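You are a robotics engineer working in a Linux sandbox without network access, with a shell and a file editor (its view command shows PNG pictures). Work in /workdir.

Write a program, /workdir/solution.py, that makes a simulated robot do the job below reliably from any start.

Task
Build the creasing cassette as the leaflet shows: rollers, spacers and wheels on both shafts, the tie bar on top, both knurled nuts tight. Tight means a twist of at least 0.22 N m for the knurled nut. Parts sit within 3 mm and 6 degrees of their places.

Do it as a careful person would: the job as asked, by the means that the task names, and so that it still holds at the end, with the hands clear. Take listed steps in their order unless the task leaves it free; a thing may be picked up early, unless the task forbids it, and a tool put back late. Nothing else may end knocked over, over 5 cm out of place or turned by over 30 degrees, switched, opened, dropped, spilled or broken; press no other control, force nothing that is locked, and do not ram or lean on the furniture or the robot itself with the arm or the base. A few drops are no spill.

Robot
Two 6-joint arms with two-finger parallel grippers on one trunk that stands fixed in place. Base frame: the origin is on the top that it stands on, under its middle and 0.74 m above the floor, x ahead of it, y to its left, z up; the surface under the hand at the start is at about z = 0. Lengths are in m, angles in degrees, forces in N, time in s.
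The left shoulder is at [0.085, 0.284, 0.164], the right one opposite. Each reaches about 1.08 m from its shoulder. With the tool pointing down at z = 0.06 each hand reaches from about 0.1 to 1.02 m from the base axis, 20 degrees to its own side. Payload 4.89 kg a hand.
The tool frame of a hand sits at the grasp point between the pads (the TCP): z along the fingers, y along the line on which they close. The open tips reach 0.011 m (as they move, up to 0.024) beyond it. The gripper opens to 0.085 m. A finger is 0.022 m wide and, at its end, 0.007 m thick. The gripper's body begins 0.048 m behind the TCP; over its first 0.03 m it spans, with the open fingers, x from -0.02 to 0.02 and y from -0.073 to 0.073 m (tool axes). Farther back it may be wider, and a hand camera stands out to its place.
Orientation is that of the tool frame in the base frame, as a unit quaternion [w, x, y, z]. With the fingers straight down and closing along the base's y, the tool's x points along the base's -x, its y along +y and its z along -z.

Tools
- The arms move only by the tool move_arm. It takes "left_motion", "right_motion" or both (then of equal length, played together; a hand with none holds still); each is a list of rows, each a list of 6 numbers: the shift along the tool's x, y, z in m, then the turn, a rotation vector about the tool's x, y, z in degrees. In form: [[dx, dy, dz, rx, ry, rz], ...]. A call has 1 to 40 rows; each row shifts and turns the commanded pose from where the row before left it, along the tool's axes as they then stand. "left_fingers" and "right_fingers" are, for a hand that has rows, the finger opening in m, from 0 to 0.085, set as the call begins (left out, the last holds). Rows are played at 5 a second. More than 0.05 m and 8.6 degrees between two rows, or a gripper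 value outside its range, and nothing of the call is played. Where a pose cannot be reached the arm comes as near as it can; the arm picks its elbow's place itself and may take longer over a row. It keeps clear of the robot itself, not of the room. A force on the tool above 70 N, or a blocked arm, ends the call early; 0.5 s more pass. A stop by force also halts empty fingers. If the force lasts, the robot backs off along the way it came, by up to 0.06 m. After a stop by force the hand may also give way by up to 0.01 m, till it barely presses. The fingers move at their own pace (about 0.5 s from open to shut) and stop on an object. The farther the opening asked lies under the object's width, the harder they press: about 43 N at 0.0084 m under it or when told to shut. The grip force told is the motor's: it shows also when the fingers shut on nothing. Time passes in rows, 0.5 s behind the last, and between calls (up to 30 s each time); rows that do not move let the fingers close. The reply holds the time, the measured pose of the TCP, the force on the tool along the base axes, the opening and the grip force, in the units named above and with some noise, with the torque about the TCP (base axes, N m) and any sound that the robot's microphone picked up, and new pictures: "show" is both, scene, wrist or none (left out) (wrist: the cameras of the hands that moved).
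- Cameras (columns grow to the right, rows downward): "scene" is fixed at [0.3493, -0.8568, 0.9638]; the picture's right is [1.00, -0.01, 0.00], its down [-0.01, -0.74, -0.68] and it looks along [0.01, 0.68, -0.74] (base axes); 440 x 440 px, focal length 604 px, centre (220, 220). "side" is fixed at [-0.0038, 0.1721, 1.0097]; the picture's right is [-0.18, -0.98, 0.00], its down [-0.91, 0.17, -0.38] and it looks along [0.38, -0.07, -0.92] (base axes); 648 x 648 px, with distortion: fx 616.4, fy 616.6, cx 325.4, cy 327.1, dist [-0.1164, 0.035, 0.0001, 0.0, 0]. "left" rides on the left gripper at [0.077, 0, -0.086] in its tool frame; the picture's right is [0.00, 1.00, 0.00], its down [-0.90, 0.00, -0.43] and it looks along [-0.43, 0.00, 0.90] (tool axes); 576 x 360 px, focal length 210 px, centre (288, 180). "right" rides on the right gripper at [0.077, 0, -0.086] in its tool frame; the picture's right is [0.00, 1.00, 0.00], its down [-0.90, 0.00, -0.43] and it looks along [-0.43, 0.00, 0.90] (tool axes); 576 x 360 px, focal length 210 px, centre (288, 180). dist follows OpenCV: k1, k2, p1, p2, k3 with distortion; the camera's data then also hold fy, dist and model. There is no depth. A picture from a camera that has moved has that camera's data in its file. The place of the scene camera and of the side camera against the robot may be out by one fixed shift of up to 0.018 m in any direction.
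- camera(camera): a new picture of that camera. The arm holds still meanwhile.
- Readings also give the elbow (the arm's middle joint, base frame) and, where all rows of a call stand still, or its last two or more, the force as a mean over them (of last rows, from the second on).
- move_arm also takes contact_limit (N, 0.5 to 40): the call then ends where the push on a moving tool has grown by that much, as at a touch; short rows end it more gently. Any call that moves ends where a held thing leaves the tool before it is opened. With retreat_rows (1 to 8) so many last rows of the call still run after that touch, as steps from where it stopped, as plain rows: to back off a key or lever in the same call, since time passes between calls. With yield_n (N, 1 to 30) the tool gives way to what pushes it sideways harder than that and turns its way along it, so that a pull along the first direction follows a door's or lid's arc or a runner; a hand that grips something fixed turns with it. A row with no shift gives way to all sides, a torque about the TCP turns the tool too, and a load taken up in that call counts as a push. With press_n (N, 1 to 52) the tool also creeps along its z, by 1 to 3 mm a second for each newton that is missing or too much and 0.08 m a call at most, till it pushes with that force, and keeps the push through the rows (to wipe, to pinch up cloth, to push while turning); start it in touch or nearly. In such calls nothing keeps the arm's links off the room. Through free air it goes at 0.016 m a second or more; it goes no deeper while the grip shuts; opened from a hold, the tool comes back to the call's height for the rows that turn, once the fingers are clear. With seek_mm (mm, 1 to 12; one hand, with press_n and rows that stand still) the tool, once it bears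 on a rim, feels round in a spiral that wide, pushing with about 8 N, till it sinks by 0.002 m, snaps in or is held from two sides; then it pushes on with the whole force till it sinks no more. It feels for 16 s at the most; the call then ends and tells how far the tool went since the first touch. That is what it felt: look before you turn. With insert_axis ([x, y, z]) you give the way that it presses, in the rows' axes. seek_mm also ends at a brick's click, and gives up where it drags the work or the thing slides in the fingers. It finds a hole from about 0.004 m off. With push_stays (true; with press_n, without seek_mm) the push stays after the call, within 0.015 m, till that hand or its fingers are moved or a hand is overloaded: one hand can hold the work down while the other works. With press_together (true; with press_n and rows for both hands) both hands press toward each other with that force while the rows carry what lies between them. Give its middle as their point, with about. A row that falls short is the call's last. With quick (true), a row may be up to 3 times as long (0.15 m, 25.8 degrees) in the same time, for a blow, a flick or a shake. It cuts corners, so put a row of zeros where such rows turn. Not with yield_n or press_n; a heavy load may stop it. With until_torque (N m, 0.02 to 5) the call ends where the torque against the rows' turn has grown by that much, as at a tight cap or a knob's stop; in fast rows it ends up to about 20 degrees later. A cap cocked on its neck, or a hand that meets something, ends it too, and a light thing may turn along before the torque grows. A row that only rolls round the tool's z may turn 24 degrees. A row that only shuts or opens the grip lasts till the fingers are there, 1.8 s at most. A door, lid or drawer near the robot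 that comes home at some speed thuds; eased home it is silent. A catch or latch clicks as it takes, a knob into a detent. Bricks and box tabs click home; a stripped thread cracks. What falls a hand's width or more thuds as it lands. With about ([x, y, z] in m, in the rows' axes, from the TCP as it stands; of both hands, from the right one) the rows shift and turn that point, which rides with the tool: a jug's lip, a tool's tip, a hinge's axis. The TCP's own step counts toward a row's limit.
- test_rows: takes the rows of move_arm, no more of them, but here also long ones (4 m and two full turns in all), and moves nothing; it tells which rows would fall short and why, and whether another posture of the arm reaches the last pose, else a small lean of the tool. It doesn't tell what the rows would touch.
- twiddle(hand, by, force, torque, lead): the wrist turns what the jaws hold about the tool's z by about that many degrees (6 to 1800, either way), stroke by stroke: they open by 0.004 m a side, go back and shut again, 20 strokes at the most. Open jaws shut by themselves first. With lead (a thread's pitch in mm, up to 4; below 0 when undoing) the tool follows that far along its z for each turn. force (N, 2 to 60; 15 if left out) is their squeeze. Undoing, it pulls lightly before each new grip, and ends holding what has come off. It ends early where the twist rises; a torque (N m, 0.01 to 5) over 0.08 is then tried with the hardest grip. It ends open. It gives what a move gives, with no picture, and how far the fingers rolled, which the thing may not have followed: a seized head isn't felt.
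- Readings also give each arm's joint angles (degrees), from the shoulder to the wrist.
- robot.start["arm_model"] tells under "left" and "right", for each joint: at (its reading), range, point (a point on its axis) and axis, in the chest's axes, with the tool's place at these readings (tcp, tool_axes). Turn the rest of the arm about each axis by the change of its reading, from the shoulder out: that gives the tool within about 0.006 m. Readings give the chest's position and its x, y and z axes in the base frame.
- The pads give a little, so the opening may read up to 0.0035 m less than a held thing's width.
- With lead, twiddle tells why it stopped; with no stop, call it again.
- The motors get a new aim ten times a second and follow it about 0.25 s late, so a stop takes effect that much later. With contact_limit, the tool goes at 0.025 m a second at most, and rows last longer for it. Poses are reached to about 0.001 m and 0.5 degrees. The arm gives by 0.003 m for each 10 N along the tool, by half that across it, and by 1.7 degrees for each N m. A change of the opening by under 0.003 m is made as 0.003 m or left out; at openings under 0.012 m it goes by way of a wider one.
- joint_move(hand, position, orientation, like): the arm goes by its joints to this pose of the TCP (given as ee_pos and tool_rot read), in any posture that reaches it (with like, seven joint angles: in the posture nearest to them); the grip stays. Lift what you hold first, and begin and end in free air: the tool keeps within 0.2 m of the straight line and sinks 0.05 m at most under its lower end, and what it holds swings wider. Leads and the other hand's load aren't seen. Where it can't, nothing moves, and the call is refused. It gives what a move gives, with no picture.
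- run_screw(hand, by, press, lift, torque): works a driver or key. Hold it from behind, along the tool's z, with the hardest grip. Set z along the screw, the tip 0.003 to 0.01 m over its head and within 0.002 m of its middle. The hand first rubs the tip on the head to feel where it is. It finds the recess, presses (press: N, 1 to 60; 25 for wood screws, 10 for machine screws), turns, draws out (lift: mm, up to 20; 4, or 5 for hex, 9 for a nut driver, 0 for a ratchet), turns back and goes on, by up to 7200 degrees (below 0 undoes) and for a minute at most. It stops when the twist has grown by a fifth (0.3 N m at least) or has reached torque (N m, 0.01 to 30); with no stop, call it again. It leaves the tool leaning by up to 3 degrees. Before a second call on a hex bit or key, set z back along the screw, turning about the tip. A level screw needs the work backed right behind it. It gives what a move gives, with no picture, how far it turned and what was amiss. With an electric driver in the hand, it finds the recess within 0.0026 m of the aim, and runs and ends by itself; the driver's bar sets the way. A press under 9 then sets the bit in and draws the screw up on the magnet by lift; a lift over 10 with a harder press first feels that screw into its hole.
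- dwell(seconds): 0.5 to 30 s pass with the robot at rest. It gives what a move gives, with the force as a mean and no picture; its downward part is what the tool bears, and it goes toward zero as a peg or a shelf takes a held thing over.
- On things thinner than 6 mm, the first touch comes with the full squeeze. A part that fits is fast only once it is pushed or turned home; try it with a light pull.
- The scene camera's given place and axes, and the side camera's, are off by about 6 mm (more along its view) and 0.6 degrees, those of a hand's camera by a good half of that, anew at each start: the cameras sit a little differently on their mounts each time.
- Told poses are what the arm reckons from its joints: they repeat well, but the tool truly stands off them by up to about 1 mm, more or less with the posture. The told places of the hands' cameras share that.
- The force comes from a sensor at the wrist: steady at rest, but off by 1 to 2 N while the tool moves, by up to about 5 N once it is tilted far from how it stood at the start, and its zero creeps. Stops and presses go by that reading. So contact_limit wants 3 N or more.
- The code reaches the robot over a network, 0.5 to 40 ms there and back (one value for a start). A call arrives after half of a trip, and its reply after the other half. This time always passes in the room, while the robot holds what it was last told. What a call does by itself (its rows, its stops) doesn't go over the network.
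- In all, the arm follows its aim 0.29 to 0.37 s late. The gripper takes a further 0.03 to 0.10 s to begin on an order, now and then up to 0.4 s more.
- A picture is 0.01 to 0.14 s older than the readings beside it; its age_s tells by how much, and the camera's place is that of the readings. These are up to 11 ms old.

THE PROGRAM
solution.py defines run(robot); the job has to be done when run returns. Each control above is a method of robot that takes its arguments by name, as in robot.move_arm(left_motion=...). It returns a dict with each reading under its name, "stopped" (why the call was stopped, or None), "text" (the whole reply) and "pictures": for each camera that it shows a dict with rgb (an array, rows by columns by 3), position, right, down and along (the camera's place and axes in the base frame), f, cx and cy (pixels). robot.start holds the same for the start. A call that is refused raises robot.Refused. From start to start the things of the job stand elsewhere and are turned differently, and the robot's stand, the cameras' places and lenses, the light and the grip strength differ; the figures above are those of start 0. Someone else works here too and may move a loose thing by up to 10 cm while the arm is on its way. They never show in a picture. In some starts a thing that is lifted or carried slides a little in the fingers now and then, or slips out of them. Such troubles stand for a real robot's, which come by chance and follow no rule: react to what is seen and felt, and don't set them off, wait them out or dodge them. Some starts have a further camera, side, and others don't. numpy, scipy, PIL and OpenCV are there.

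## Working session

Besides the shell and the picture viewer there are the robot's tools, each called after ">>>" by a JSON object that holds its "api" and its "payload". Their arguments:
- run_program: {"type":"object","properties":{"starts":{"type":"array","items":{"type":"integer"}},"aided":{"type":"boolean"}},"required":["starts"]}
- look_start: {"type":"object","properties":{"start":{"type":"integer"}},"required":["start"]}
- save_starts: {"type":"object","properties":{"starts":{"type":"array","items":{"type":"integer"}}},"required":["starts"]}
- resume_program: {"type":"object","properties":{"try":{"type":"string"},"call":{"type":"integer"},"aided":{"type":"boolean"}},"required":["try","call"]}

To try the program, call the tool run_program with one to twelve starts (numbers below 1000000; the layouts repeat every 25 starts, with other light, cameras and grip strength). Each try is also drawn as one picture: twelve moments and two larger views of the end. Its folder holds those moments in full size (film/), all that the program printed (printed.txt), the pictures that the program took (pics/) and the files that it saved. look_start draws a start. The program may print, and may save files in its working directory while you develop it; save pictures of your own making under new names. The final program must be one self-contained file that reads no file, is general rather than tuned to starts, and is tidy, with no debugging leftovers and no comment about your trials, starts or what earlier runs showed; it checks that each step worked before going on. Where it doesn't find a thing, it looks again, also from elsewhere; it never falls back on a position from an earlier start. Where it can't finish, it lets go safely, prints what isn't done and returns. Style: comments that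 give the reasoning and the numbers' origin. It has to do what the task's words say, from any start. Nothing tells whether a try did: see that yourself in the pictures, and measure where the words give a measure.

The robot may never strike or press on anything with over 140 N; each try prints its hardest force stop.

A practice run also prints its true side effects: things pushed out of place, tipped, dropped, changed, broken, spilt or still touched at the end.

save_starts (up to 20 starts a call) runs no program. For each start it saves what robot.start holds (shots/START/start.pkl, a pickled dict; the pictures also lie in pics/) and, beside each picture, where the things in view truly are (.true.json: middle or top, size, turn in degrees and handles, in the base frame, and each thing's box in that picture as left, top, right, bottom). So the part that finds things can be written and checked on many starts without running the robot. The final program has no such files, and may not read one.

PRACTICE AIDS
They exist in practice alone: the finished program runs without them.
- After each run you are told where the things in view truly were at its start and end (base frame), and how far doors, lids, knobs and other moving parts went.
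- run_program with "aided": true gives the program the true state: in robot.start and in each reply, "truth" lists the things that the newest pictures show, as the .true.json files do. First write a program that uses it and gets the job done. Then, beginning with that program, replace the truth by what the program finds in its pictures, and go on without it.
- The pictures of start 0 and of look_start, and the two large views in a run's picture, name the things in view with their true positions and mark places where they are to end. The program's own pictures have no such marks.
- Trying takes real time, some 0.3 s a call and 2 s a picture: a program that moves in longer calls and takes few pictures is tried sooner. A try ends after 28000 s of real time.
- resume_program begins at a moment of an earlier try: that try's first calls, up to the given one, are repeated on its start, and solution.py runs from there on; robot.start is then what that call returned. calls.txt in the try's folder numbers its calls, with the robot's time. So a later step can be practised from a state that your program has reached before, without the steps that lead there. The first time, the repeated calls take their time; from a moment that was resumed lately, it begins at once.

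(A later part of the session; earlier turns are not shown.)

>>> {"api": "run_program", "payload": {"starts": [75,81,82,86,87,89,91,94,95,96,97,99]}}

```text
start 75: the program ran to its end; ended at 1078 s after 372 calls; force stops 0; side effects: none; picture: runs/030_start75/film.png
truly, at the start (base frame, m): rubber pull roller middle [0.427, -0.125, 0.009], turned -93.0 degrees; long spacer middle [0.237, 0.238, 0.013], turned -78.0 degrees; ribbed creasing wheel middle [0.545, -0.166, 0.008], turned -48.0 degrees; short spacer middle [0.466, 0.05, 0.007], turned 143.0 degrees; grooved creasing wheel middle [0.363, 0.409, 0.008], turned -9.0 degrees; rubber pull roller middle [0.278, 0.152, 0.009], turned -30.0 degrees; rubber pull roller middle [0.263, -0.073, 0.009], turned -46.0 degrees; long spacer middle [0.367, -0.224, 0.013], turned -97.0 degrees; grooved creasing wheel middle [0.183, -0.186, 0.008], turned 104.0 degrees; short spacer middle [0.325, 0.23, 0.007], turned 179.0 degrees; ribbed creasing wheel middle [0.229, 0.065, 0.008], turned 178.0 degrees; rubber pull roller middle [0.275, 0.421, 0.009], turned -24.0 degrees; tie bar middle [0.454, 0.357, 0.005], turned -124.0 degrees; knurled nut middle [0.138, 0.075, 0.008], turned -158.0 degrees; knurled nut middle [0.299, -0.265, 0.008], turned -113.0 degrees; leaflet middle [0.618, 0.104, 0.133], turned -90.0 degrees
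truly, at the end (base frame, m): rubber pull roller middle [0.375, 0.119, 0.115], turned -47.0 degrees; long spacer middle [0.375, 0.061, 0.047], turned -118.0 degrees; ribbed creasing wheel middle [0.375, 0.062, 0.098], turned -17.0 degrees; short spacer middle [0.375, 0.062, 0.083], turned -137.0 degrees; grooved creasing wheel middle [0.375, 0.061, 0.068], turned -106.0 degrees; rubber pull roller middle [0.375, 0.061, 0.025], turned -74.0 degrees; rubber pull roller middle [0.375, 0.118, 0.025], turned -11.0 degrees; long spacer middle [0.375, 0.118, 0.047], turned -48.0 degrees; grooved creasing wheel middle [0.375, 0.119, 0.098], turned 86.0 degrees; short spacer middle [0.375, 0.118, 0.083], turned 116.0 degrees; ribbed creasing wheel middle [0.375, 0.118, 0.068], turned 146.0 degrees; rubber pull roller middle [0.375, 0.061, 0.115], turned -114.0 degrees; tie bar middle [0.376, 0.089, 0.13], turned 90.0 degrees; knurled nut middle [0.375, 0.118, 0.143], turned -180.0 degrees; knurled nut middle [0.375, 0.061, 0.143], turned -59.0 degrees; grease tin middle [0.35, -0.43, 0.028], turned -100.0 degrees
Done: survey of the bench
Done: parts at hand
Done: rubber pull roller (left)
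Done: rubber pull roller (right)
Done: long spacer (left)
Done: long spacer (right)
Done: ribbed creasing wheel (left)
Done: grooved creasing wheel (right)
Done: short spacer (left)
Done: short spacer (right)
Trying again: the grooved creasing wheel wasn't caught by the jaws
Done: grooved creasing wheel (left)
Done: ribbed creasing wheel (right)
Done: rubber pull roller (left)
Done: rubber pull roller (right)
Done: tie bar (middle)
Done: knurled nut (left)
Done: knurled nut (right)
Done: both nuts tight

start 81: the program ran to its end; ended at 1076 s after 389 calls; force stops 0; side effects: none; picture: runs/030_start81/film.png
truly, at the start (base frame, m): rubber pull roller middle [0.39, -0.204, 0.009], turned -51.0 degrees; long spacer middle [0.295, 0.212, 0.013], turned -85.0 degrees; ribbed creasing wheel middle [0.293, -0.188, 0.008], turned -179.0 degrees; short spacer middle [0.484, 0.058, 0.007], turned 96.0 degrees; grooved creasing wheel middle [0.272, -0.046, 0.008], turned -30.0 degrees; rubber pull roller middle [0.213, 0.298, 0.009], turned 137.0 degrees; rubber pull roller middle [0.179, 0.097, 0.009], turned 34.0 degrees; long spacer middle [0.1, 0.107, 0.013], turned -157.0 degrees; grooved creasing wheel middle [0.432, -0.043, 0.008], turned 95.0 degrees; short spacer middle [0.401, 0.236, 0.007], turned -58.0 degrees; ribbed creasing wheel middle [0.272, 0.422, 0.008], turned -127.0 degrees; rubber pull roller middle [0.444, 0.44, 0.009], turned 21.0 degrees; tie bar middle [0.427, 0.344, 0.005], turned -136.0 degrees; knurled nut middle [0.573, -0.164, 0.008], turned 178.0 degrees; knurled nut middle [0.453, -0.282, 0.008], turned -13.0 degrees; leaflet middle [0.624, 0.09, 0.133], turned -90.0 degrees
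truly, at the end (base frame, m): rubber pull roller middle [0.375, 0.118, 0.025], turned 14.0 degrees; long spacer middle [0.375, 0.118, 0.047], turned -136.0 degrees; ribbed creasing wheel middle [0.375, 0.119, 0.068], turned -136.0 degrees; short spacer middle [0.375, 0.062, 0.083], turned -171.0 degrees; grooved creasing wheel middle [0.375, 0.061, 0.068], turned -1.0 degrees; rubber pull roller middle [0.375, 0.061, 0.115], turned 92.0 degrees; rubber pull roller middle [0.375, 0.119, 0.115], turned 18.0 degrees; long spacer middle [0.375, 0.061, 0.047], turned 107.0 degrees; grooved creasing wheel middle [0.375, 0.119, 0.098], turned 126.0 degrees; short spacer middle [0.375, 0.118, 0.083], turned -134.0 degrees; ribbed creasing wheel middle [0.375, 0.061, 0.098], turned 141.0 degrees; rubber pull roller middle [0.375, 0.061, 0.025], turned -42.0 degrees; tie bar middle [0.376, 0.091, 0.13], turned 90.0 degrees; knurled nut middle [0.375, 0.061, 0.143], turned 171.0 degrees; knurled nut middle [0.375, 0.118, 0.143], turned 54.0 degrees; wax tin middle [0.49, -0.43, 0.028], turned -89.0 degrees
Done: survey of the bench
Done: parts at hand
Done: rubber pull roller (left)
Done: rubber pull roller (right)
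Done: long spacer (left)
Trying again: stopped in row 14 (left hand): the held thing left the tool; the commanded pose is now the measured one
Done: long spacer (right)
Done: ribbed creasing wheel (left)
Done: grooved creasing wheel (right)
Done: short spacer (left)
Done: short spacer (right)
Done: grooved creasing wheel (left)
Done: ribbed creasing wheel (right)
Done: rubber pull roller (left)
Done: rubber pull roller (right)
Done: tie bar (middle)
Done: knurled nut (left)
Done: knurled nut (right)
Done: both nuts tight

start 82: the program ran to its end; ended at 1112 s after 393 calls; force stops 0; side effects: none; picture: runs/030_start82/film.png
truly, at the start (base frame, m): rubber pull roller middle [0.257, -0.214, 0.009], turned 131.0 degrees; long spacer middle [0.426, 0.486, 0.013], turned 157.0 degrees; ribbed creasing wheel middle [0.164, -0.14, 0.008], turned 1.0 degrees; short spacer middle [0.501, -0.169, 0.007], turned 154.0 degrees; grooved creasing wheel middle [0.46, 0.378, 0.008], turned -8.0 degrees; rubber pull roller middle [0.241, 0.093, 0.009], turned 92.0 degrees; rubber pull roller middle [0.434, -0.286, 0.009], turned 59.0 degrees; long spacer middle [0.466, 0.218, 0.013], turned -62.0 degrees; grooved creasing wheel middle [0.418, -0.123, 0.008], turned -31.0 degrees; short spacer middle [0.331, 0.311, 0.007], turned 31.0 degrees; ribbed creasing wheel middle [0.343, 0.436, 0.008], turned 85.0 degrees; rubber pull roller middle [0.214, 0.342, 0.009], turned -125.0 degrees; tie bar middle [0.165, 0.19, 0.005], turned 162.0 degrees; knurled nut middle [0.188, -0.076, 0.008], turned -130.0 degrees; knurled nut middle [0.302, -0.105, 0.008], turned 57.0 degrees; leaflet middle [0.624, 0.09, 0.133], turned -90.0 degrees
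truly, at the end (base frame, m): rubber pull roller middle [0.375, 0.119, 0.115], turned 175.0 degrees; long spacer middle [0.375, 0.118, 0.047], turned 39.0 degrees; ribbed creasing wheel middle [0.375, 0.119, 0.068], turned 14.0 degrees; short spacer middle [0.375, 0.119, 0.083], turned -143.0 degrees; grooved creasing wheel middle [0.375, 0.061, 0.068], turned -124.0 degrees; rubber pull roller middle [0.375, 0.061, 0.025], turned 64.0 degrees; rubber pull roller middle [0.375, 0.118, 0.025], turned 136.0 degrees; long spacer middle [0.375, 0.062, 0.047], turned -138.0 degrees; grooved creasing wheel middle [0.375, 0.119, 0.098], turned 14.0 degrees; short spacer middle [0.375, 0.062, 0.083], turned -47.0 degrees; ribbed creasing wheel middle [0.375, 0.061, 0.098], turned -16.0 degrees; rubber pull roller middle [0.375, 0.061, 0.115], turned 171.0 degrees; tie bar middle [0.376, 0.091, 0.13], turned 90.0 degrees; knurled nut middle [0.375, 0.061, 0.143], turned -122.0 degrees; knurled nut middle [0.375, 0.118, 0.143], turned 94.0 degrees; grease tin middle [0.35, -0.43, 0.028], turned -100.0 degrees
Done: survey of the bench
Done: parts at hand
Done: rubber pull roller (left)
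Done: rubber pull roller (right)
Done: long spacer (left)
Done: long spacer (right)
Done: ribbed creasing wheel (left)
Trying again: stopped in row 13 (left hand): the held thing left the tool; the commanded pose is now the measured one
Done: grooved creasing wheel (right)
Done: short spacer (left)
Done: short spacer (right)
Done: grooved creasing wheel (left)
Done: ribbed creasing wheel (right)
Done: rubber pull roller (left)
Done: rubber pull roller (right)
Trying again: stopped in row 11 (left hand): the held thing left the tool; the commanded pose is now the measured one
Done: tie bar (middle)
Done: knurled nut (left)
Done: knurled nut (right)
Done: both nuts tight

start 86: the program ran to its end; ended at 1196 s after 428 calls; force stops 0; side effects: none; picture: runs/030_start86/film.png
truly, at the start (base frame, m): rubber pull roller middle [0.401, -0.048, 0.009], turned 91.0 degrees; long spacer middle [0.266, 0.288, 0.013], turned 2.0 degrees; ribbed creasing wheel middle [0.448, -0.161, 0.008], turned 10.0 degrees; short spacer middle [0.219, -0.235, 0.007], turned 17.0 degrees; grooved creasing wheel middle [0.173, 0.152, 0.008], turned -86.0 degrees; rubber pull roller middle [0.462, 0.451, 0.009], turned -32.0 degrees; rubber pull roller middle [0.206, 0.049, 0.009], turned 69.0 degrees; long spacer middle [0.462, 0.177, 0.013], turned 81.0 degrees; grooved creasing wheel middle [0.262, -0.349, 0.008], turned 86.0 degrees; short spacer middle [0.22, 0.384, 0.007], turned 42.0 degrees; ribbed creasing wheel middle [0.338, 0.249, 0.008], turned -43.0 degrees; rubber pull roller middle [0.3, 0.383, 0.009], turned 98.0 degrees; tie bar middle [0.018, 0.253, 0.005], turned 60.0 degrees; knurled nut middle [0.398, -0.3, 0.008], turned 6.0 degrees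; knurled nut middle [0.493, 0.014, 0.008], turned -158.0 degrees; chalk tub middle [0.63, 0.57, 0.038], turned -79.0 degrees
truly, at the end (base frame, m): rubber pull roller middle [0.375, 0.119, 0.115], turned 103.0 degrees; long spacer middle [0.375, 0.061, 0.047], turned -58.0 degrees; ribbed creasing wheel middle [0.375, 0.118, 0.068], turned 80.0 degrees; short spacer middle [0.375, 0.119, 0.083], turned 74.0 degrees; grooved creasing wheel middle [0.375, 0.062, 0.068], turned -107.0 degrees; rubber pull roller middle [0.375, 0.062, 0.025], turned -151.0 degrees; rubber pull roller middle [0.375, 0.119, 0.025], turned 53.0 degrees; long spacer middle [0.375, 0.118, 0.047], turned 12.0 degrees; grooved creasing wheel middle [0.375, 0.119, 0.098], turned -158.0 degrees; short spacer middle [0.375, 0.061, 0.083], turned -37.0 degrees; ribbed creasing wheel middle [0.375, 0.061, 0.098], turned -107.0 degrees; rubber pull roller middle [0.375, 0.062, 0.115], turned 23.0 degrees; tie bar middle [0.376, 0.089, 0.13], turned 90.0 degrees; knurled nut middle [0.375, 0.118, 0.143], turned 68.0 degrees; knurled nut middle [0.375, 0.061, 0.143], turned -91.0 degrees; wax tin middle [0.49, -0.43, 0.028], turned -89.0 degrees
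Done: survey of the bench
Done: parts at hand
Trying again: the rubber pull roller wasn't caught by the jaws
Done: rubber pull roller (left)
Done: rubber pull roller (right)
Done: long spacer (left)
Done: long spacer (right)
Done: ribbed creasing wheel (left)
Done: grooved creasing wheel (right)
Done: short spacer (left)
Done: short spacer (right)
Done: grooved creasing wheel (left)
Done: ribbed creasing wheel (right)
Done: rubber pull roller (left)
Done: rubber pull roller (right)
Done: tie bar (middle)
Done: knurled nut (left)
Done: knurled nut (right)
Done: both nuts tight

start 87: the program ran to its end; ended at 1061 s after 362 calls; force stops 0; side effects: none; picture: runs/030_start87/film.png
truly, at the start (base frame, m): rubber pull roller middle [0.387, -0.204, 0.009], turned 99.0 degrees; long spacer middle [0.425, 0.3, 0.013], turned -1.0 degrees; ribbed creasing wheel middle [0.329, -0.066, 0.008], turned -137.0 degrees; short spacer middle [0.464, 0.15, 0.007], turned -49.0 degrees; grooved creasing wheel middle [0.235, 0.444, 0.008], turned 158.0 degrees; rubber pull roller middle [0.184, 0.298, 0.009], turned 140.0 degrees; rubber pull roller middle [0.154, 0.063, 0.009], turned 129.0 degrees; long spacer middle [0.453, 0.229, 0.013], turned 121.0 degrees; grooved creasing wheel middle [0.18, -0.203, 0.008], turned 129.0 degrees; short spacer middle [0.467, 0.356, 0.007], turned 84.0 degrees; ribbed creasing wheel middle [0.276, 0.107, 0.008], turned 174.0 degrees; rubber pull roller middle [0.227, 0.203, 0.009], turned 86.0 degrees; tie bar middle [0.344, 0.279, 0.005], turned 50.0 degrees; knurled nut middle [0.476, 0.076, 0.008], turned 163.0 degrees; knurled nut middle [0.364, -0.326, 0.008], turned -42.0 degrees; leaflet middle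 [0.625, 0.113, 0.133], turned -89.0 degrees
truly, at the end (base frame, m): rubber pull roller middle [0.375, 0.118, 0.025], turned 158.0 degrees; long spacer middle [0.375, 0.118, 0.047], turned -72.0 degrees; ribbed creasing wheel middle [0.375, 0.062, 0.098], turned -107.0 degrees; short spacer middle [0.375, 0.061, 0.083], turned 18.0 degrees; grooved creasing wheel middle [0.375, 0.119, 0.098], turned 70.0 degrees; rubber pull roller middle [0.375, 0.062, 0.115], turned 94.0 degrees; rubber pull roller middle [0.375, 0.061, 0.025], turned 109.0 degrees; long spacer middle [0.375, 0.061, 0.047], turned 60.0 degrees; grooved creasing wheel middle [0.375, 0.062, 0.068], turned 160.0 degrees; short spacer middle [0.375, 0.118, 0.083], turned 11.0 degrees; ribbed creasing wheel middle [0.375, 0.118, 0.068], turned 134.0 degrees; rubber pull roller middle [0.375, 0.119, 0.115], turned 41.0 degrees; tie bar middle [0.376, 0.091, 0.13], turned -89.0 degrees; knurled nut middle [0.375, 0.061, 0.143], turned -116.0 degrees; knurled nut middle [0.375, 0.118, 0.143], turned -5.0 degrees; wax tin middle [0.49, -0.43, 0.028], turned -89.0 degrees
Done: survey of the bench
Done: parts at hand
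Done: rubber pull roller (left)
Done: rubber pull roller (right)
Done: long spacer (left)
Done: long spacer (right)
Done: ribbed creasing wheel (left)
Done: grooved creasing wheel (right)
Done: short spacer (left)
Done: short spacer (right)
Done: grooved creasing wheel (left)
Done: ribbed creasing wheel (right)
Done: rubber pull roller (left)
Done: rubber pull roller (right)
Done: tie bar (middle)
Done: knurled nut (left)
Done: knurled nut (right)
Done: both nuts tight

start 89: the program ran to its end; ended at 1065 s after 367 calls; force stops 0; side effects: none; picture: runs/030_start89/film.png
truly, at the start (base frame, m): rubber pull roller middle [0.139, -0.243, 0.009], turned -98.0 degrees; long spacer middle [0.319, 0.464, 0.013], turned -142.0 degrees; ribbed creasing wheel middle [0.362, -0.252, 0.008], turned 101.0 degrees; short spacer middle [0.302, 0.215, 0.007], turned -48.0 degrees; grooved creasing wheel middle [0.045, 0.255, 0.008], turned 106.0 degrees; rubber pull roller middle [0.237, 0.352, 0.009], turned 175.0 degrees; rubber pull roller middle [0.574, -0.226, 0.009], turned 122.0 degrees; long spacer middle [0.295, -0.057, 0.013], turned -68.0 degrees; grooved creasing wheel middle [0.141, 0.068, 0.008], turned -134.0 degrees; short spacer middle [0.527, 0.433, 0.007], turned -48.0 degrees; ribbed creasing wheel middle [0.467, 0.055, 0.008], turned 165.0 degrees; rubber pull roller middle [0.412, 0.259, 0.009], turned 171.0 degrees; tie bar middle [0.198, 0.184, 0.005], turned 63.0 degrees; knurled nut middle [0.219, -0.116, 0.008], turned 140.0 degrees; knurled nut middle [0.24, 0.087, 0.008], turned 98.0 degrees; leaflet middle [0.632, 0.068, 0.133], turned -90.0 degrees
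truly, at the end (base frame, m): rubber pull roller middle [0.375, 0.118, 0.115], turned -69.0 degrees; long spacer middle [0.375, 0.061, 0.047], turned 106.0 degrees; ribbed creasing wheel middle [0.375, 0.118, 0.068], turned 167.0 degrees; short spacer middle [0.375, 0.062, 0.083], turned -102.0 degrees; grooved creasing wheel middle [0.375, 0.118, 0.098], turned 104.0 degrees; rubber pull roller middle [0.375, 0.062, 0.115], turned 102.0 degrees; rubber pull roller middle [0.375, 0.061, 0.025], turned 132.0 degrees; long spacer middle [0.375, 0.119, 0.047], turned -48.0 degrees; grooved creasing wheel middle [0.375, 0.061, 0.068], turned -155.0 degrees; short spacer middle [0.375, 0.118, 0.083], turned -136.0 degrees; ribbed creasing wheel middle [0.375, 0.061, 0.098], turned -109.0 degrees; rubber pull roller middle [0.375, 0.118, 0.025], turned 118.0 degrees; tie bar middle [0.375, 0.091, 0.13], turned 90.0 degrees; knurled nut middle [0.375, 0.061, 0.143], turned 159.0 degrees; knurled nut middle [0.375, 0.118, 0.143], turned 57.0 degrees; wax tin middle [0.49, -0.43, 0.028], turned -89.0 degrees
Done: survey of the bench
Done: parts at hand
Done: rubber pull roller (left)
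Done: rubber pull roller (right)
Done: long spacer (left)
Done: long spacer (right)
Done: ribbed creasing wheel (left)
Done: grooved creasing wheel (right)
Done: short spacer (left)
Done: short spacer (right)
Done: grooved creasing wheel (left)
Done: ribbed creasing wheel (right)
Done: rubber pull roller (left)
Done: rubber pull roller (right)
Done: tie bar (middle)
Done: knurled nut (left)
Done: knurled nut (right)
Done: both nuts tight

start 91: the program ran to its end; ended at 1211 s after 453 calls; force stops 0; side effects: none; picture: runs/030_start91/film.png
truly, at the start (base frame, m): rubber pull roller middle [0.33, -0.033, 0.009], turned 177.0 degrees; long spacer middle [0.283, 0.326, 0.013], turned -3.0 degrees; ribbed creasing wheel middle [0.41, -0.228, 0.008], turned -124.0 degrees; short spacer middle [0.483, -0.163, 0.007], turned -163.0 degrees; grooved creasing wheel middle [0.288, 0.257, 0.008], turned -3.0 degrees; rubber pull roller middle [0.469, 0.049, 0.009], turned 102.0 degrees; rubber pull roller middle [0.232, 0.011, 0.009], turned -124.0 degrees; long spacer middle [0.377, -0.354, 0.013], turned 83.0 degrees; grooved creasing wheel middle [0.123, -0.078, 0.008], turned 109.0 degrees; short spacer middle [0.416, 0.412, 0.007], turned 92.0 degrees; ribbed creasing wheel middle [0.202, 0.274, 0.008], turned -175.0 degrees; rubber pull roller middle [0.245, 0.391, 0.009], turned 108.0 degrees; tie bar middle [0.474, 0.157, 0.005], turned 119.0 degrees; knurled nut middle [0.249, -0.38, 0.008], turned -23.0 degrees; knurled nut middle [0.268, -0.17, 0.008], turned 90.0 degrees; leaflet middle [0.63, 0.091, 0.133], turned -90.0 degrees
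truly, at the end (base frame, m): rubber pull roller middle [0.375, 0.061, 0.025], turned -154.0 degrees; long spacer middle [0.375, 0.061, 0.047], turned -45.0 degrees; ribbed creasing wheel middle [0.375, 0.119, 0.068], turned -70.0 degrees; short spacer middle [0.375, 0.061, 0.083], turned -105.0 degrees; grooved creasing wheel middle [0.375, 0.119, 0.098], turned -65.0 degrees; rubber pull roller middle [0.375, 0.118, 0.115], turned 167.0 degrees; rubber pull roller middle [0.375, 0.119, 0.025], turned 167.0 degrees; long spacer middle [0.375, 0.119, 0.047], turned 137.0 degrees; grooved creasing wheel middle [0.375, 0.061, 0.068], turned 141.0 degrees; short spacer middle [0.375, 0.118, 0.083], turned -4.0 degrees; ribbed creasing wheel middle [0.375, 0.061, 0.098], turned 136.0 degrees; rubber pull roller middle [0.375, 0.061, 0.115], turned 32.0 degrees; tie bar middle [0.374, 0.089, 0.13], turned 90.0 degrees; knurled nut middle [0.375, 0.061, 0.143], turned 38.0 degrees; knurled nut middle [0.375, 0.118, 0.143], turned 121.0 degrees; wax tin middle [0.49, -0.43, 0.028], turned -89.0 degrees
Done: survey of the bench
Done: parts at hand
Trying again: stopped in row 13 (left hand): the held thing left the tool; the commanded pose is now the measured one
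Done: rubber pull roller (left)
Done: rubber pull roller (right)
Done: long spacer (left)
Done: long spacer (right)
Done: ribbed creasing wheel (left)
Trying again: stopped in row 8 (right hand): the held thing left the tool; the commanded pose is now the measured one
Done: grooved creasing wheel (right)
Done: short spacer (left)
Done: short spacer (right)
Done: grooved creasing wheel (left)
Done: ribbed creasing wheel (right)
Trying again: stopped in row 4 (left hand): the held thing left the tool; the commanded pose is now the measured one
Done: rubber pull roller (left)
Done: rubber pull roller (right)
Done: tie bar (middle)
Done: knurled nut (left)
Done: knurled nut (right)
Done: both nuts tight

start 94: the program ran to its end; ended at 1143 s after 406 calls; force stops 0; side effects: none; picture: runs/030_start94/film.png
truly, at the start (base frame, m): rubber pull roller middle [0.382, -0.258, 0.009], turned -102.0 degrees; long spacer middle [0.246, 0.021, 0.013], turned -91.0 degrees; ribbed creasing wheel middle [0.381, -0.136, 0.008], turned 82.0 degrees; short spacer middle [0.31, -0.216, 0.007], turned 0.0 degrees; grooved creasing wheel middle [0.148, 0.128, 0.008], turned 63.0 degrees; rubber pull roller middle [0.173, 0.0, 0.009], turned -5.0 degrees; rubber pull roller middle [0.337, -0.056, 0.009], turned -170.0 degrees; long spacer middle [0.282, 0.07, 0.013], turned -100.0 degrees; grooved creasing wheel middle [0.206, -0.18, 0.008], turned 137.0 degrees; short spacer middle [0.226, 0.304, 0.007], turned -98.0 degrees; ribbed creasing wheel middle [0.282, 0.376, 0.008], turned 125.0 degrees; rubber pull roller middle [0.276, 0.163, 0.009], turned -48.0 degrees; tie bar middle [0.126, 0.248, 0.005], turned 177.0 degrees; knurled nut middle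 [0.554, -0.215, 0.008], turned 82.0 degrees; knurled nut middle [0.458, 0.116, 0.008], turned 104.0 degrees; leaflet middle [0.626, 0.142, 0.133], turned -91.0 degrees
truly, at the end (base frame, m): rubber pull roller middle [0.375, 0.118, 0.025], turned -46.0 degrees; long spacer middle [0.375, 0.119, 0.047], turned -94.0 degrees; ribbed creasing wheel middle [0.375, 0.118, 0.068], turned 114.0 degrees; short spacer middle [0.375, 0.118, 0.083], turned 25.0 degrees; grooved creasing wheel middle [0.375, 0.061, 0.068], turned 33.0 degrees; rubber pull roller middle [0.375, 0.061, 0.025], turned 7.0 degrees; rubber pull roller middle [0.375, 0.118, 0.115], turned -137.0 degrees; long spacer middle [0.375, 0.061, 0.047], turned 161.0 degrees; grooved creasing wheel middle [0.375, 0.119, 0.098], turned 142.0 degrees; short spacer middle [0.375, 0.062, 0.083], turned -164.0 degrees; ribbed creasing wheel middle [0.375, 0.061, 0.098], turned 46.0 degrees; rubber pull roller middle [0.375, 0.061, 0.115], turned -78.0 degrees; tie bar middle [0.376, 0.09, 0.13], turned 90.0 degrees; knurled nut middle [0.375, 0.061, 0.143], turned 151.0 degrees; knurled nut middle [0.375, 0.118, 0.143], turned 50.0 degrees; wax tin middle [0.49, -0.43, 0.028], turned -89.0 degrees
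Done: survey of the bench
Done: parts at hand
Done: rubber pull roller (left)
Done: rubber pull roller (right)
Done: long spacer (left)
Done: long spacer (right)
Done: ribbed creasing wheel (left)
Trying again: the grooved creasing wheel wasn't caught by the jaws
Done: grooved creasing wheel (right)
Done: short spacer (left)
Done: short spacer (right)
Done: grooved creasing wheel (left)
Done: ribbed creasing wheel (right)
Done: rubber pull roller (left)
Done: rubber pull roller (right)
Done: tie bar (middle)
Done: knurled nut (left)
Done: knurled nut (right)
Done: both nuts tight

start 95: the program ran to its end; ended at 1236 s after 512 calls; force stops 0; side effects: none; picture: runs/030_start95/film.png
truly, at the start (base frame, m): rubber pull roller middle [0.298, -0.028, 0.009], turned 2.0 degrees; long spacer middle [0.289, 0.091, 0.013], turned 28.0 degrees; ribbed creasing wheel middle [0.455, -0.012, 0.008], turned 128.0 degrees; short spacer middle [0.213, 0.042, 0.007], turned -30.0 degrees; grooved creasing wheel middle [0.19, 0.474, 0.008], turned -137.0 degrees; rubber pull roller middle [0.191, 0.132, 0.009], turned 26.0 degrees; rubber pull roller middle [0.343, -0.156, 0.009], turned 30.0 degrees; long spacer middle [0.295, 0.318, 0.013], turned 87.0 degrees; grooved creasing wheel middle [0.224, -0.233, 0.008], turned -158.0 degrees; short spacer middle [0.484, 0.242, 0.007], turned -107.0 degrees; ribbed creasing wheel middle [0.353, 0.248, 0.008], turned 11.0 degrees; rubber pull roller middle [0.049, 0.254, 0.009], turned -48.0 degrees; tie bar middle [0.427, 0.454, 0.005], turned -50.0 degrees; knurled nut middle [0.302, 0.146, 0.008], turned -24.0 degrees; knurled nut middle [0.454, -0.097, 0.008], turned 86.0 degrees; chalk tub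 middle [0.63, 0.57, 0.038], turned -79.0 degrees
truly, at the end (base frame, m): rubber pull roller middle [0.375, 0.061, 0.025], turned 34.0 degrees; long spacer middle [0.375, 0.119, 0.047], turned -32.0 degrees; ribbed creasing wheel middle [0.375, 0.062, 0.098], turned -139.0 degrees; short spacer middle [0.375, 0.119, 0.083], turned -45.0 degrees; grooved creasing wheel middle [0.375, 0.119, 0.098], turned 104.0 degrees; rubber pull roller middle [0.375, 0.118, 0.115], turned -4.0 degrees; rubber pull roller middle [0.375, 0.118, 0.025], turned 75.0 degrees; long spacer middle [0.375, 0.062, 0.047], turned 16.0 degrees; grooved creasing wheel middle [0.375, 0.061, 0.068], turned -106.0 degrees; short spacer middle [0.375, 0.062, 0.083], turned 164.0 degrees; ribbed creasing wheel middle [0.375, 0.118, 0.068], turned -48.0 degrees; rubber pull roller middle [0.375, 0.062, 0.115], turned -46.0 degrees; tie bar middle [0.376, 0.089, 0.13], turned -90.0 degrees; knurled nut middle [0.375, 0.062, 0.143], turned 132.0 degrees; knurled nut middle [0.375, 0.119, 0.143], turned 119.0 degrees; wax tin middle [0.49, -0.43, 0.028], turned -88.0 degrees
Done: survey of the bench
Done: parts at hand
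Done: rubber pull roller (left)
Done: rubber pull roller (right)
Trying again: the long spacer wasn't caught by the jaws
Done: long spacer (left)
Done: long spacer (right)
Done: ribbed creasing wheel (left)
Trying again: stopped in row 4 (right hand): the held thing left the tool; the commanded pose is now the measured one
Done: grooved creasing wheel (right)
Done: short spacer (left)
Done: short spacer (right)
Done: grooved creasing wheel (left)
Done: ribbed creasing wheel (right)
Done: rubber pull roller (left)
Done: rubber pull roller (right)
Trying again: stopped in row 14 (left hand): the held thing left the tool; the commanded pose is now the measured one
Done: tie bar (middle)
Done: knurled nut (left)
Trying again: stopped in row 5 (left hand): the held thing left the tool; the commanded pose is now the measured one
Trying again: the knurled nut isn't where it was
Trying again: the knurled nut isn't where it was
Trying again: the knurled nut isn't where it was
Done: knurled nut (right)
Done: both nuts tight

start 96: the program ran to its end; ended at 1072 s after 362 calls; force stops 0; side effects: none; picture: runs/030_start96/film.png
truly, at the start (base frame, m): rubber pull roller middle [0.19, -0.282, 0.009], turned 25.0 degrees; long spacer middle [0.211, 0.099, 0.013], turned -9.0 degrees; ribbed creasing wheel middle [0.222, -0.184, 0.008], turned 117.0 degrees; short spacer middle [0.424, -0.067, 0.007], turned 159.0 degrees; grooved creasing wheel middle [0.309, 0.368, 0.008], turned 69.0 degrees; rubber pull roller middle [0.348, 0.249, 0.009], turned 72.0 degrees; rubber pull roller middle [0.246, -0.013, 0.009], turned -39.0 degrees; long spacer middle [0.33, -0.264, 0.013], turned 177.0 degrees; grooved creasing wheel middle [0.465,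 0.012, 0.008], turned 43.0 degrees; short spacer middle [0.433, 0.407, 0.007], turned 135.0 degrees; ribbed creasing wheel middle [0.467, 0.209, 0.008], turned 114.0 degrees; rubber pull roller middle [0.177, 0.366, 0.009], turned -142.0 degrees; tie bar middle [0.203, 0.189, 0.005], turned 87.0 degrees; knurled nut middle [0.294, 0.139, 0.008], turned -117.0 degrees; knurled nut middle [0.451, -0.193, 0.008], turned 121.0 degrees; leaflet middle [0.631, 0.095, 0.133], turned -90.0 degrees
truly, at the end (base frame, m): rubber pull roller middle [0.375, 0.119, 0.115], turned 71.0 degrees; long spacer middle [0.375, 0.119, 0.047], turned -52.0 degrees; ribbed creasing wheel middle [0.375, 0.061, 0.098], turned 146.0 degrees; short spacer middle [0.375, 0.061, 0.083], turned -166.0 degrees; grooved creasing wheel middle [0.375, 0.062, 0.068], turned -12.0 degrees; rubber pull roller middle [0.375, 0.062, 0.025], turned 21.0 degrees; rubber pull roller middle [0.375, 0.118, 0.025], turned -10.0 degrees; long spacer middle [0.375, 0.061, 0.047], turned -135.0 degrees; grooved creasing wheel middle [0.375, 0.119, 0.098], turned 117.0 degrees; short spacer middle [0.375, 0.119, 0.083], turned 44.0 degrees; ribbed creasing wheel middle [0.375, 0.119, 0.068], turned 36.0 degrees; rubber pull roller middle [0.375, 0.062, 0.115], turned 158.0 degrees; tie bar middle [0.376, 0.091, 0.13], turned 90.0 degrees; knurled nut middle [0.375, 0.062, 0.143], turned 154.0 degrees; knurled nut middle [0.375, 0.119, 0.143], turned 166.0 degrees; wax tin middle [0.49, -0.43, 0.028], turned -88.0 degrees
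Done: survey of the bench
Done: parts at hand
Done: rubber pull roller (left)
Done: rubber pull roller (right)
Done: long spacer (left)
Done: long spacer (right)
Done: ribbed creasing wheel (left)
Done: grooved creasing wheel (right)
Done: short spacer (left)
Done: short spacer (right)
Done: grooved creasing wheel (left)
Done: ribbed creasing wheel (right)
Done: rubber pull roller (left)
Done: rubber pull roller (right)
Done: tie bar (middle)
Done: knurled nut (left)
Done: knurled nut (right)
Done: both nuts tight

start 97: the program ran to its end; ended at 1068 s after 394 calls; force stops 0; side effects: none; picture: runs/030_start97/film.png
truly, at the start (base frame, m): rubber pull roller middle [0.248, -0.22, 0.009], turned 143.0 degrees; long spacer middle [0.289, 0.281, 0.013], turned -116.0 degrees; ribbed creasing wheel middle [0.332, -0.26, 0.008], turned 172.0 degrees; short spacer middle [0.283, -0.084, 0.007], turned -74.0 degrees; grooved creasing wheel middle [0.244, 0.149, 0.008], turned 98.0 degrees; rubber pull roller middle [0.599, 0.392, 0.009], turned -90.0 degrees; rubber pull roller middle [0.375, -0.099, 0.009], turned 52.0 degrees; long spacer middle [0.158, 0.258, 0.013], turned 19.0 degrees; grooved creasing wheel middle [0.145, -0.112, 0.008], turned -150.0 degrees; short spacer middle [0.293, 0.472, 0.007], turned 90.0 degrees; ribbed creasing wheel middle [0.157, 0.023, 0.008], turned -85.0 degrees; rubber pull roller middle [0.348, 0.402, 0.009], turned -65.0 degrees; tie bar middle [0.409, 0.233, 0.005], turned -32.0 degrees; knurled nut middle [0.29, 0.081, 0.008], turned -113.0 degrees; knurled nut middle [0.298, -0.144, 0.008], turned 2.0 degrees; leaflet middle [0.623, 0.108, 0.133], turned -89.0 degrees
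truly, at the end (base frame, m): rubber pull roller middle [0.375, 0.119, 0.115], turned -173.0 degrees; long spacer middle [0.375, 0.119, 0.047], turned -169.0 degrees; ribbed creasing wheel middle [0.375, 0.062, 0.098], turned -131.0 degrees; short spacer middle [0.375, 0.119, 0.083], turned -45.0 degrees; grooved creasing wheel middle [0.375, 0.061, 0.068], turned 77.0 degrees; rubber pull roller middle [0.375, 0.061, 0.115], turned 117.0 degrees; rubber pull roller middle [0.375, 0.118, 0.025], turned 102.0 degrees; long spacer middle [0.375, 0.061, 0.047], turned -12.0 degrees; grooved creasing wheel middle [0.375, 0.119, 0.098], turned -136.0 degrees; short spacer middle [0.375, 0.061, 0.083], turned -16.0 degrees; ribbed creasing wheel middle [0.375, 0.119, 0.068], turned -105.0 degrees; rubber pull roller middle [0.375, 0.062, 0.025], turned -155.0 degrees; tie bar middle [0.375, 0.091, 0.13], turned -90.0 degrees; knurled nut middle [0.375, 0.061, 0.143], turned 179.0 degrees; knurled nut middle [0.375, 0.118, 0.143], turned 34.0 degrees; wax tin middle [0.49, -0.43, 0.028], turned -88.0 degrees
Done: survey of the bench
Done: parts at hand
Done: rubber pull roller (left)
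Done: rubber pull roller (right)
Done: long spacer (left)
Trying again: the long spacer wasn't caught by the jaws
Done: long spacer (right)
Done: ribbed creasing wheel (left)
Done: grooved creasing wheel (right)
Done: short spacer (left)
Done: short spacer (right)
Done: grooved creasing wheel (left)
Done: ribbed creasing wheel (right)
Done: rubber pull roller (left)
Done: rubber pull roller (right)
Done: tie bar (middle)
Done: knurled nut (left)
Done: knurled nut (right)
Done: both nuts tight

start 99: the program ran to its end; ended at 1020 s after 353 calls; force stops 0; side effects: none; picture: runs/030_start99/film.png
truly, at the start (base frame, m): rubber pull roller middle [0.212, -0.211, 0.009], turned -93.0 degrees; long spacer middle [0.31, 0.424, 0.013], turned 171.0 degrees; ribbed creasing wheel middle [0.346, -0.153, 0.008], turned 112.0 degrees; short spacer middle [0.443, -0.185, 0.007], turned -67.0 degrees; grooved creasing wheel middle [0.357, 0.342, 0.008], turned 96.0 degrees; rubber pull roller middle [0.446, 0.376, 0.009], turned 13.0 degrees; rubber pull roller middle [0.472, 0.094, 0.009], turned 141.0 degrees; long spacer middle [0.444, -0.329, 0.013], turned 79.0 degrees; grooved creasing wheel middle [0.268, 0.03, 0.008], turned 118.0 degrees; short spacer middle [0.209, 0.348, 0.007], turned -88.0 degrees; ribbed creasing wheel middle [0.214, 0.23, 0.008], turned 88.0 degrees; rubber pull roller middle [0.25, 0.12, 0.009], turned -34.0 degrees; tie bar middle [0.453, 0.243, 0.005], turned 55.0 degrees; knurled nut middle [0.442, -0.238, 0.008], turned 164.0 degrees; knurled nut middle [0.421, -0.063, 0.008], turned -141.0 degrees; leaflet middle [0.624, 0.09, 0.133], turned -90.0 degrees
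truly, at the end (base frame, m): rubber pull roller middle [0.375, 0.119, 0.115], turned -63.0 degrees; long spacer middle [0.375, 0.062, 0.047], turned 73.0 degrees; ribbed creasing wheel middle [0.375, 0.118, 0.068], turned 158.0 degrees; short spacer middle [0.375, 0.119, 0.083], turned -38.0 degrees; grooved creasing wheel middle [0.375, 0.119, 0.098], turned 20.0 degrees; rubber pull roller middle [0.375, 0.118, 0.025], turned -74.0 degrees; rubber pull roller middle [0.375, 0.062, 0.115], turned -144.0 degrees; long spacer middle [0.375, 0.118, 0.047], turned -176.0 degrees; grooved creasing wheel middle [0.375, 0.062, 0.068], turned 107.0 degrees; short spacer middle [0.375, 0.062, 0.083], turned -148.0 degrees; ribbed creasing wheel middle [0.375, 0.062, 0.098], turned 44.0 degrees; rubber pull roller middle [0.375, 0.062, 0.025], turned -60.0 degrees; tie bar middle [0.375, 0.089, 0.13], turned -89.0 degrees; knurled nut middle [0.375, 0.118, 0.143], turned -150.0 degrees; knurled nut middle [0.375, 0.061, 0.143], turned -109.0 degrees; wax tin middle [0.49, -0.43, 0.028], turned -88.0 degrees
Done: survey of the bench
Done: parts at hand
Done: rubber pull roller (left)
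Done: rubber pull roller (right)
Done: long spacer (left)
Done: long spacer (right)
Done: ribbed creasing wheel (left)
Done: grooved creasing wheel (right)
Done: short spacer (left)
Done: short spacer (right)
Done: grooved creasing wheel (left)
Done: ribbed creasing wheel (right)
Done: rubber pull roller (left)
Done: rubber pull roller (right)
Done: tie bar (middle)
Done: knurled nut (left)
Done: knurled nut (right)
Done: both nuts tight
```

View /workdir/runs/030_start95/film.png

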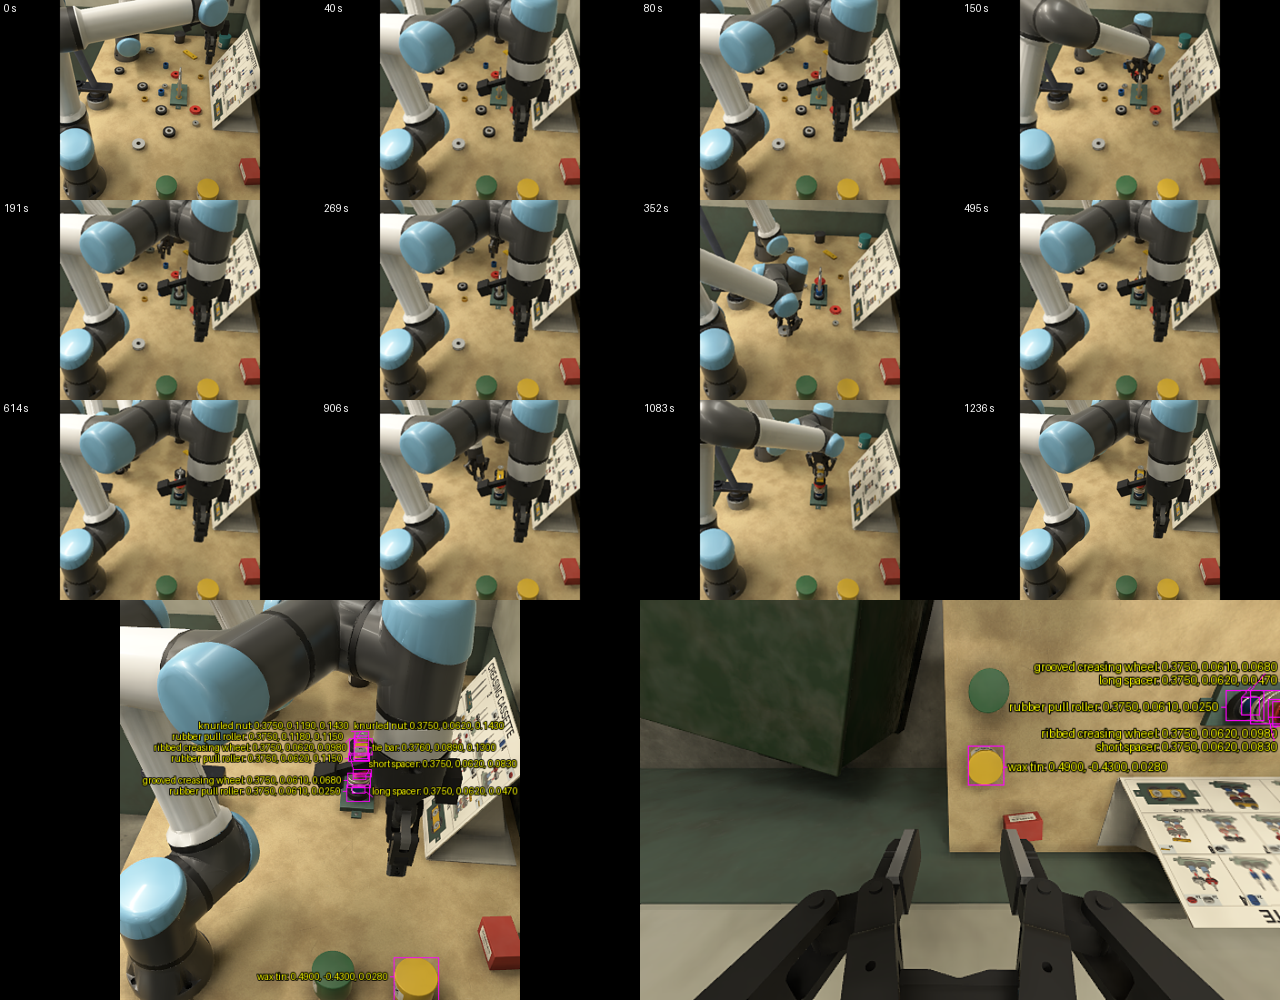

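```bash
cd /workdir; cmp solution.py runs/030_start95/solution.py && echo "solution.py is the one that ran"; ls runs/030_start95; tail -32 runs/030_start95/calls.txt | cut -c1-190 | head -14; grep -c "left the tool" runs/030_start*/printed.txt | tr '\n' ' '; echo; grep -h "Trying" runs/030_start*/printed.txt | sed -E 's/.*(left the tool|wasn.t caught|isn.t where).*/\1/' | sort | uniq -c; grep -n "open(\|pickle\|import os\|truth" solution.py
```

```text
solution.py is the one that ran
calls.txt
film
film.png
pics
printed.txt
solution.py
481 1190.6 s move_arm
482 1191.6 s move_arm
483 1193.1 s move_arm
484 1194.1 s move_arm
485 1195.6 s move_arm
486 1197.2 s move_arm
487 1198.7 s move_arm
488 1199.9 s move_arm
489 1201.1 s move_arm
490 1203.8 s move_arm
491 1205.6 s move_arm
492 1207.1 s move_arm
493 1207.9 s move_arm
494 1209.4 s move_arm
runs/030_start75/printed.txt:0 runs/030_start81/printed.txt:1 runs/030_start82/printed.txt:2 runs/030_start86/printed.txt:0 runs/030_start87/printed.txt:0 runs/030_start89/printed.txt:0 runs/030_start91/printed.txt:3 runs/030_start94/printed.txt:0 runs/030_start95/printed.txt:3 runs/030_start96/printed.txt:0 runs/030_start97/printed.txt:0 runs/030_start99/printed.txt:0 
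      3 isn't where
      9 left the tool
      5 wasn't caught
```

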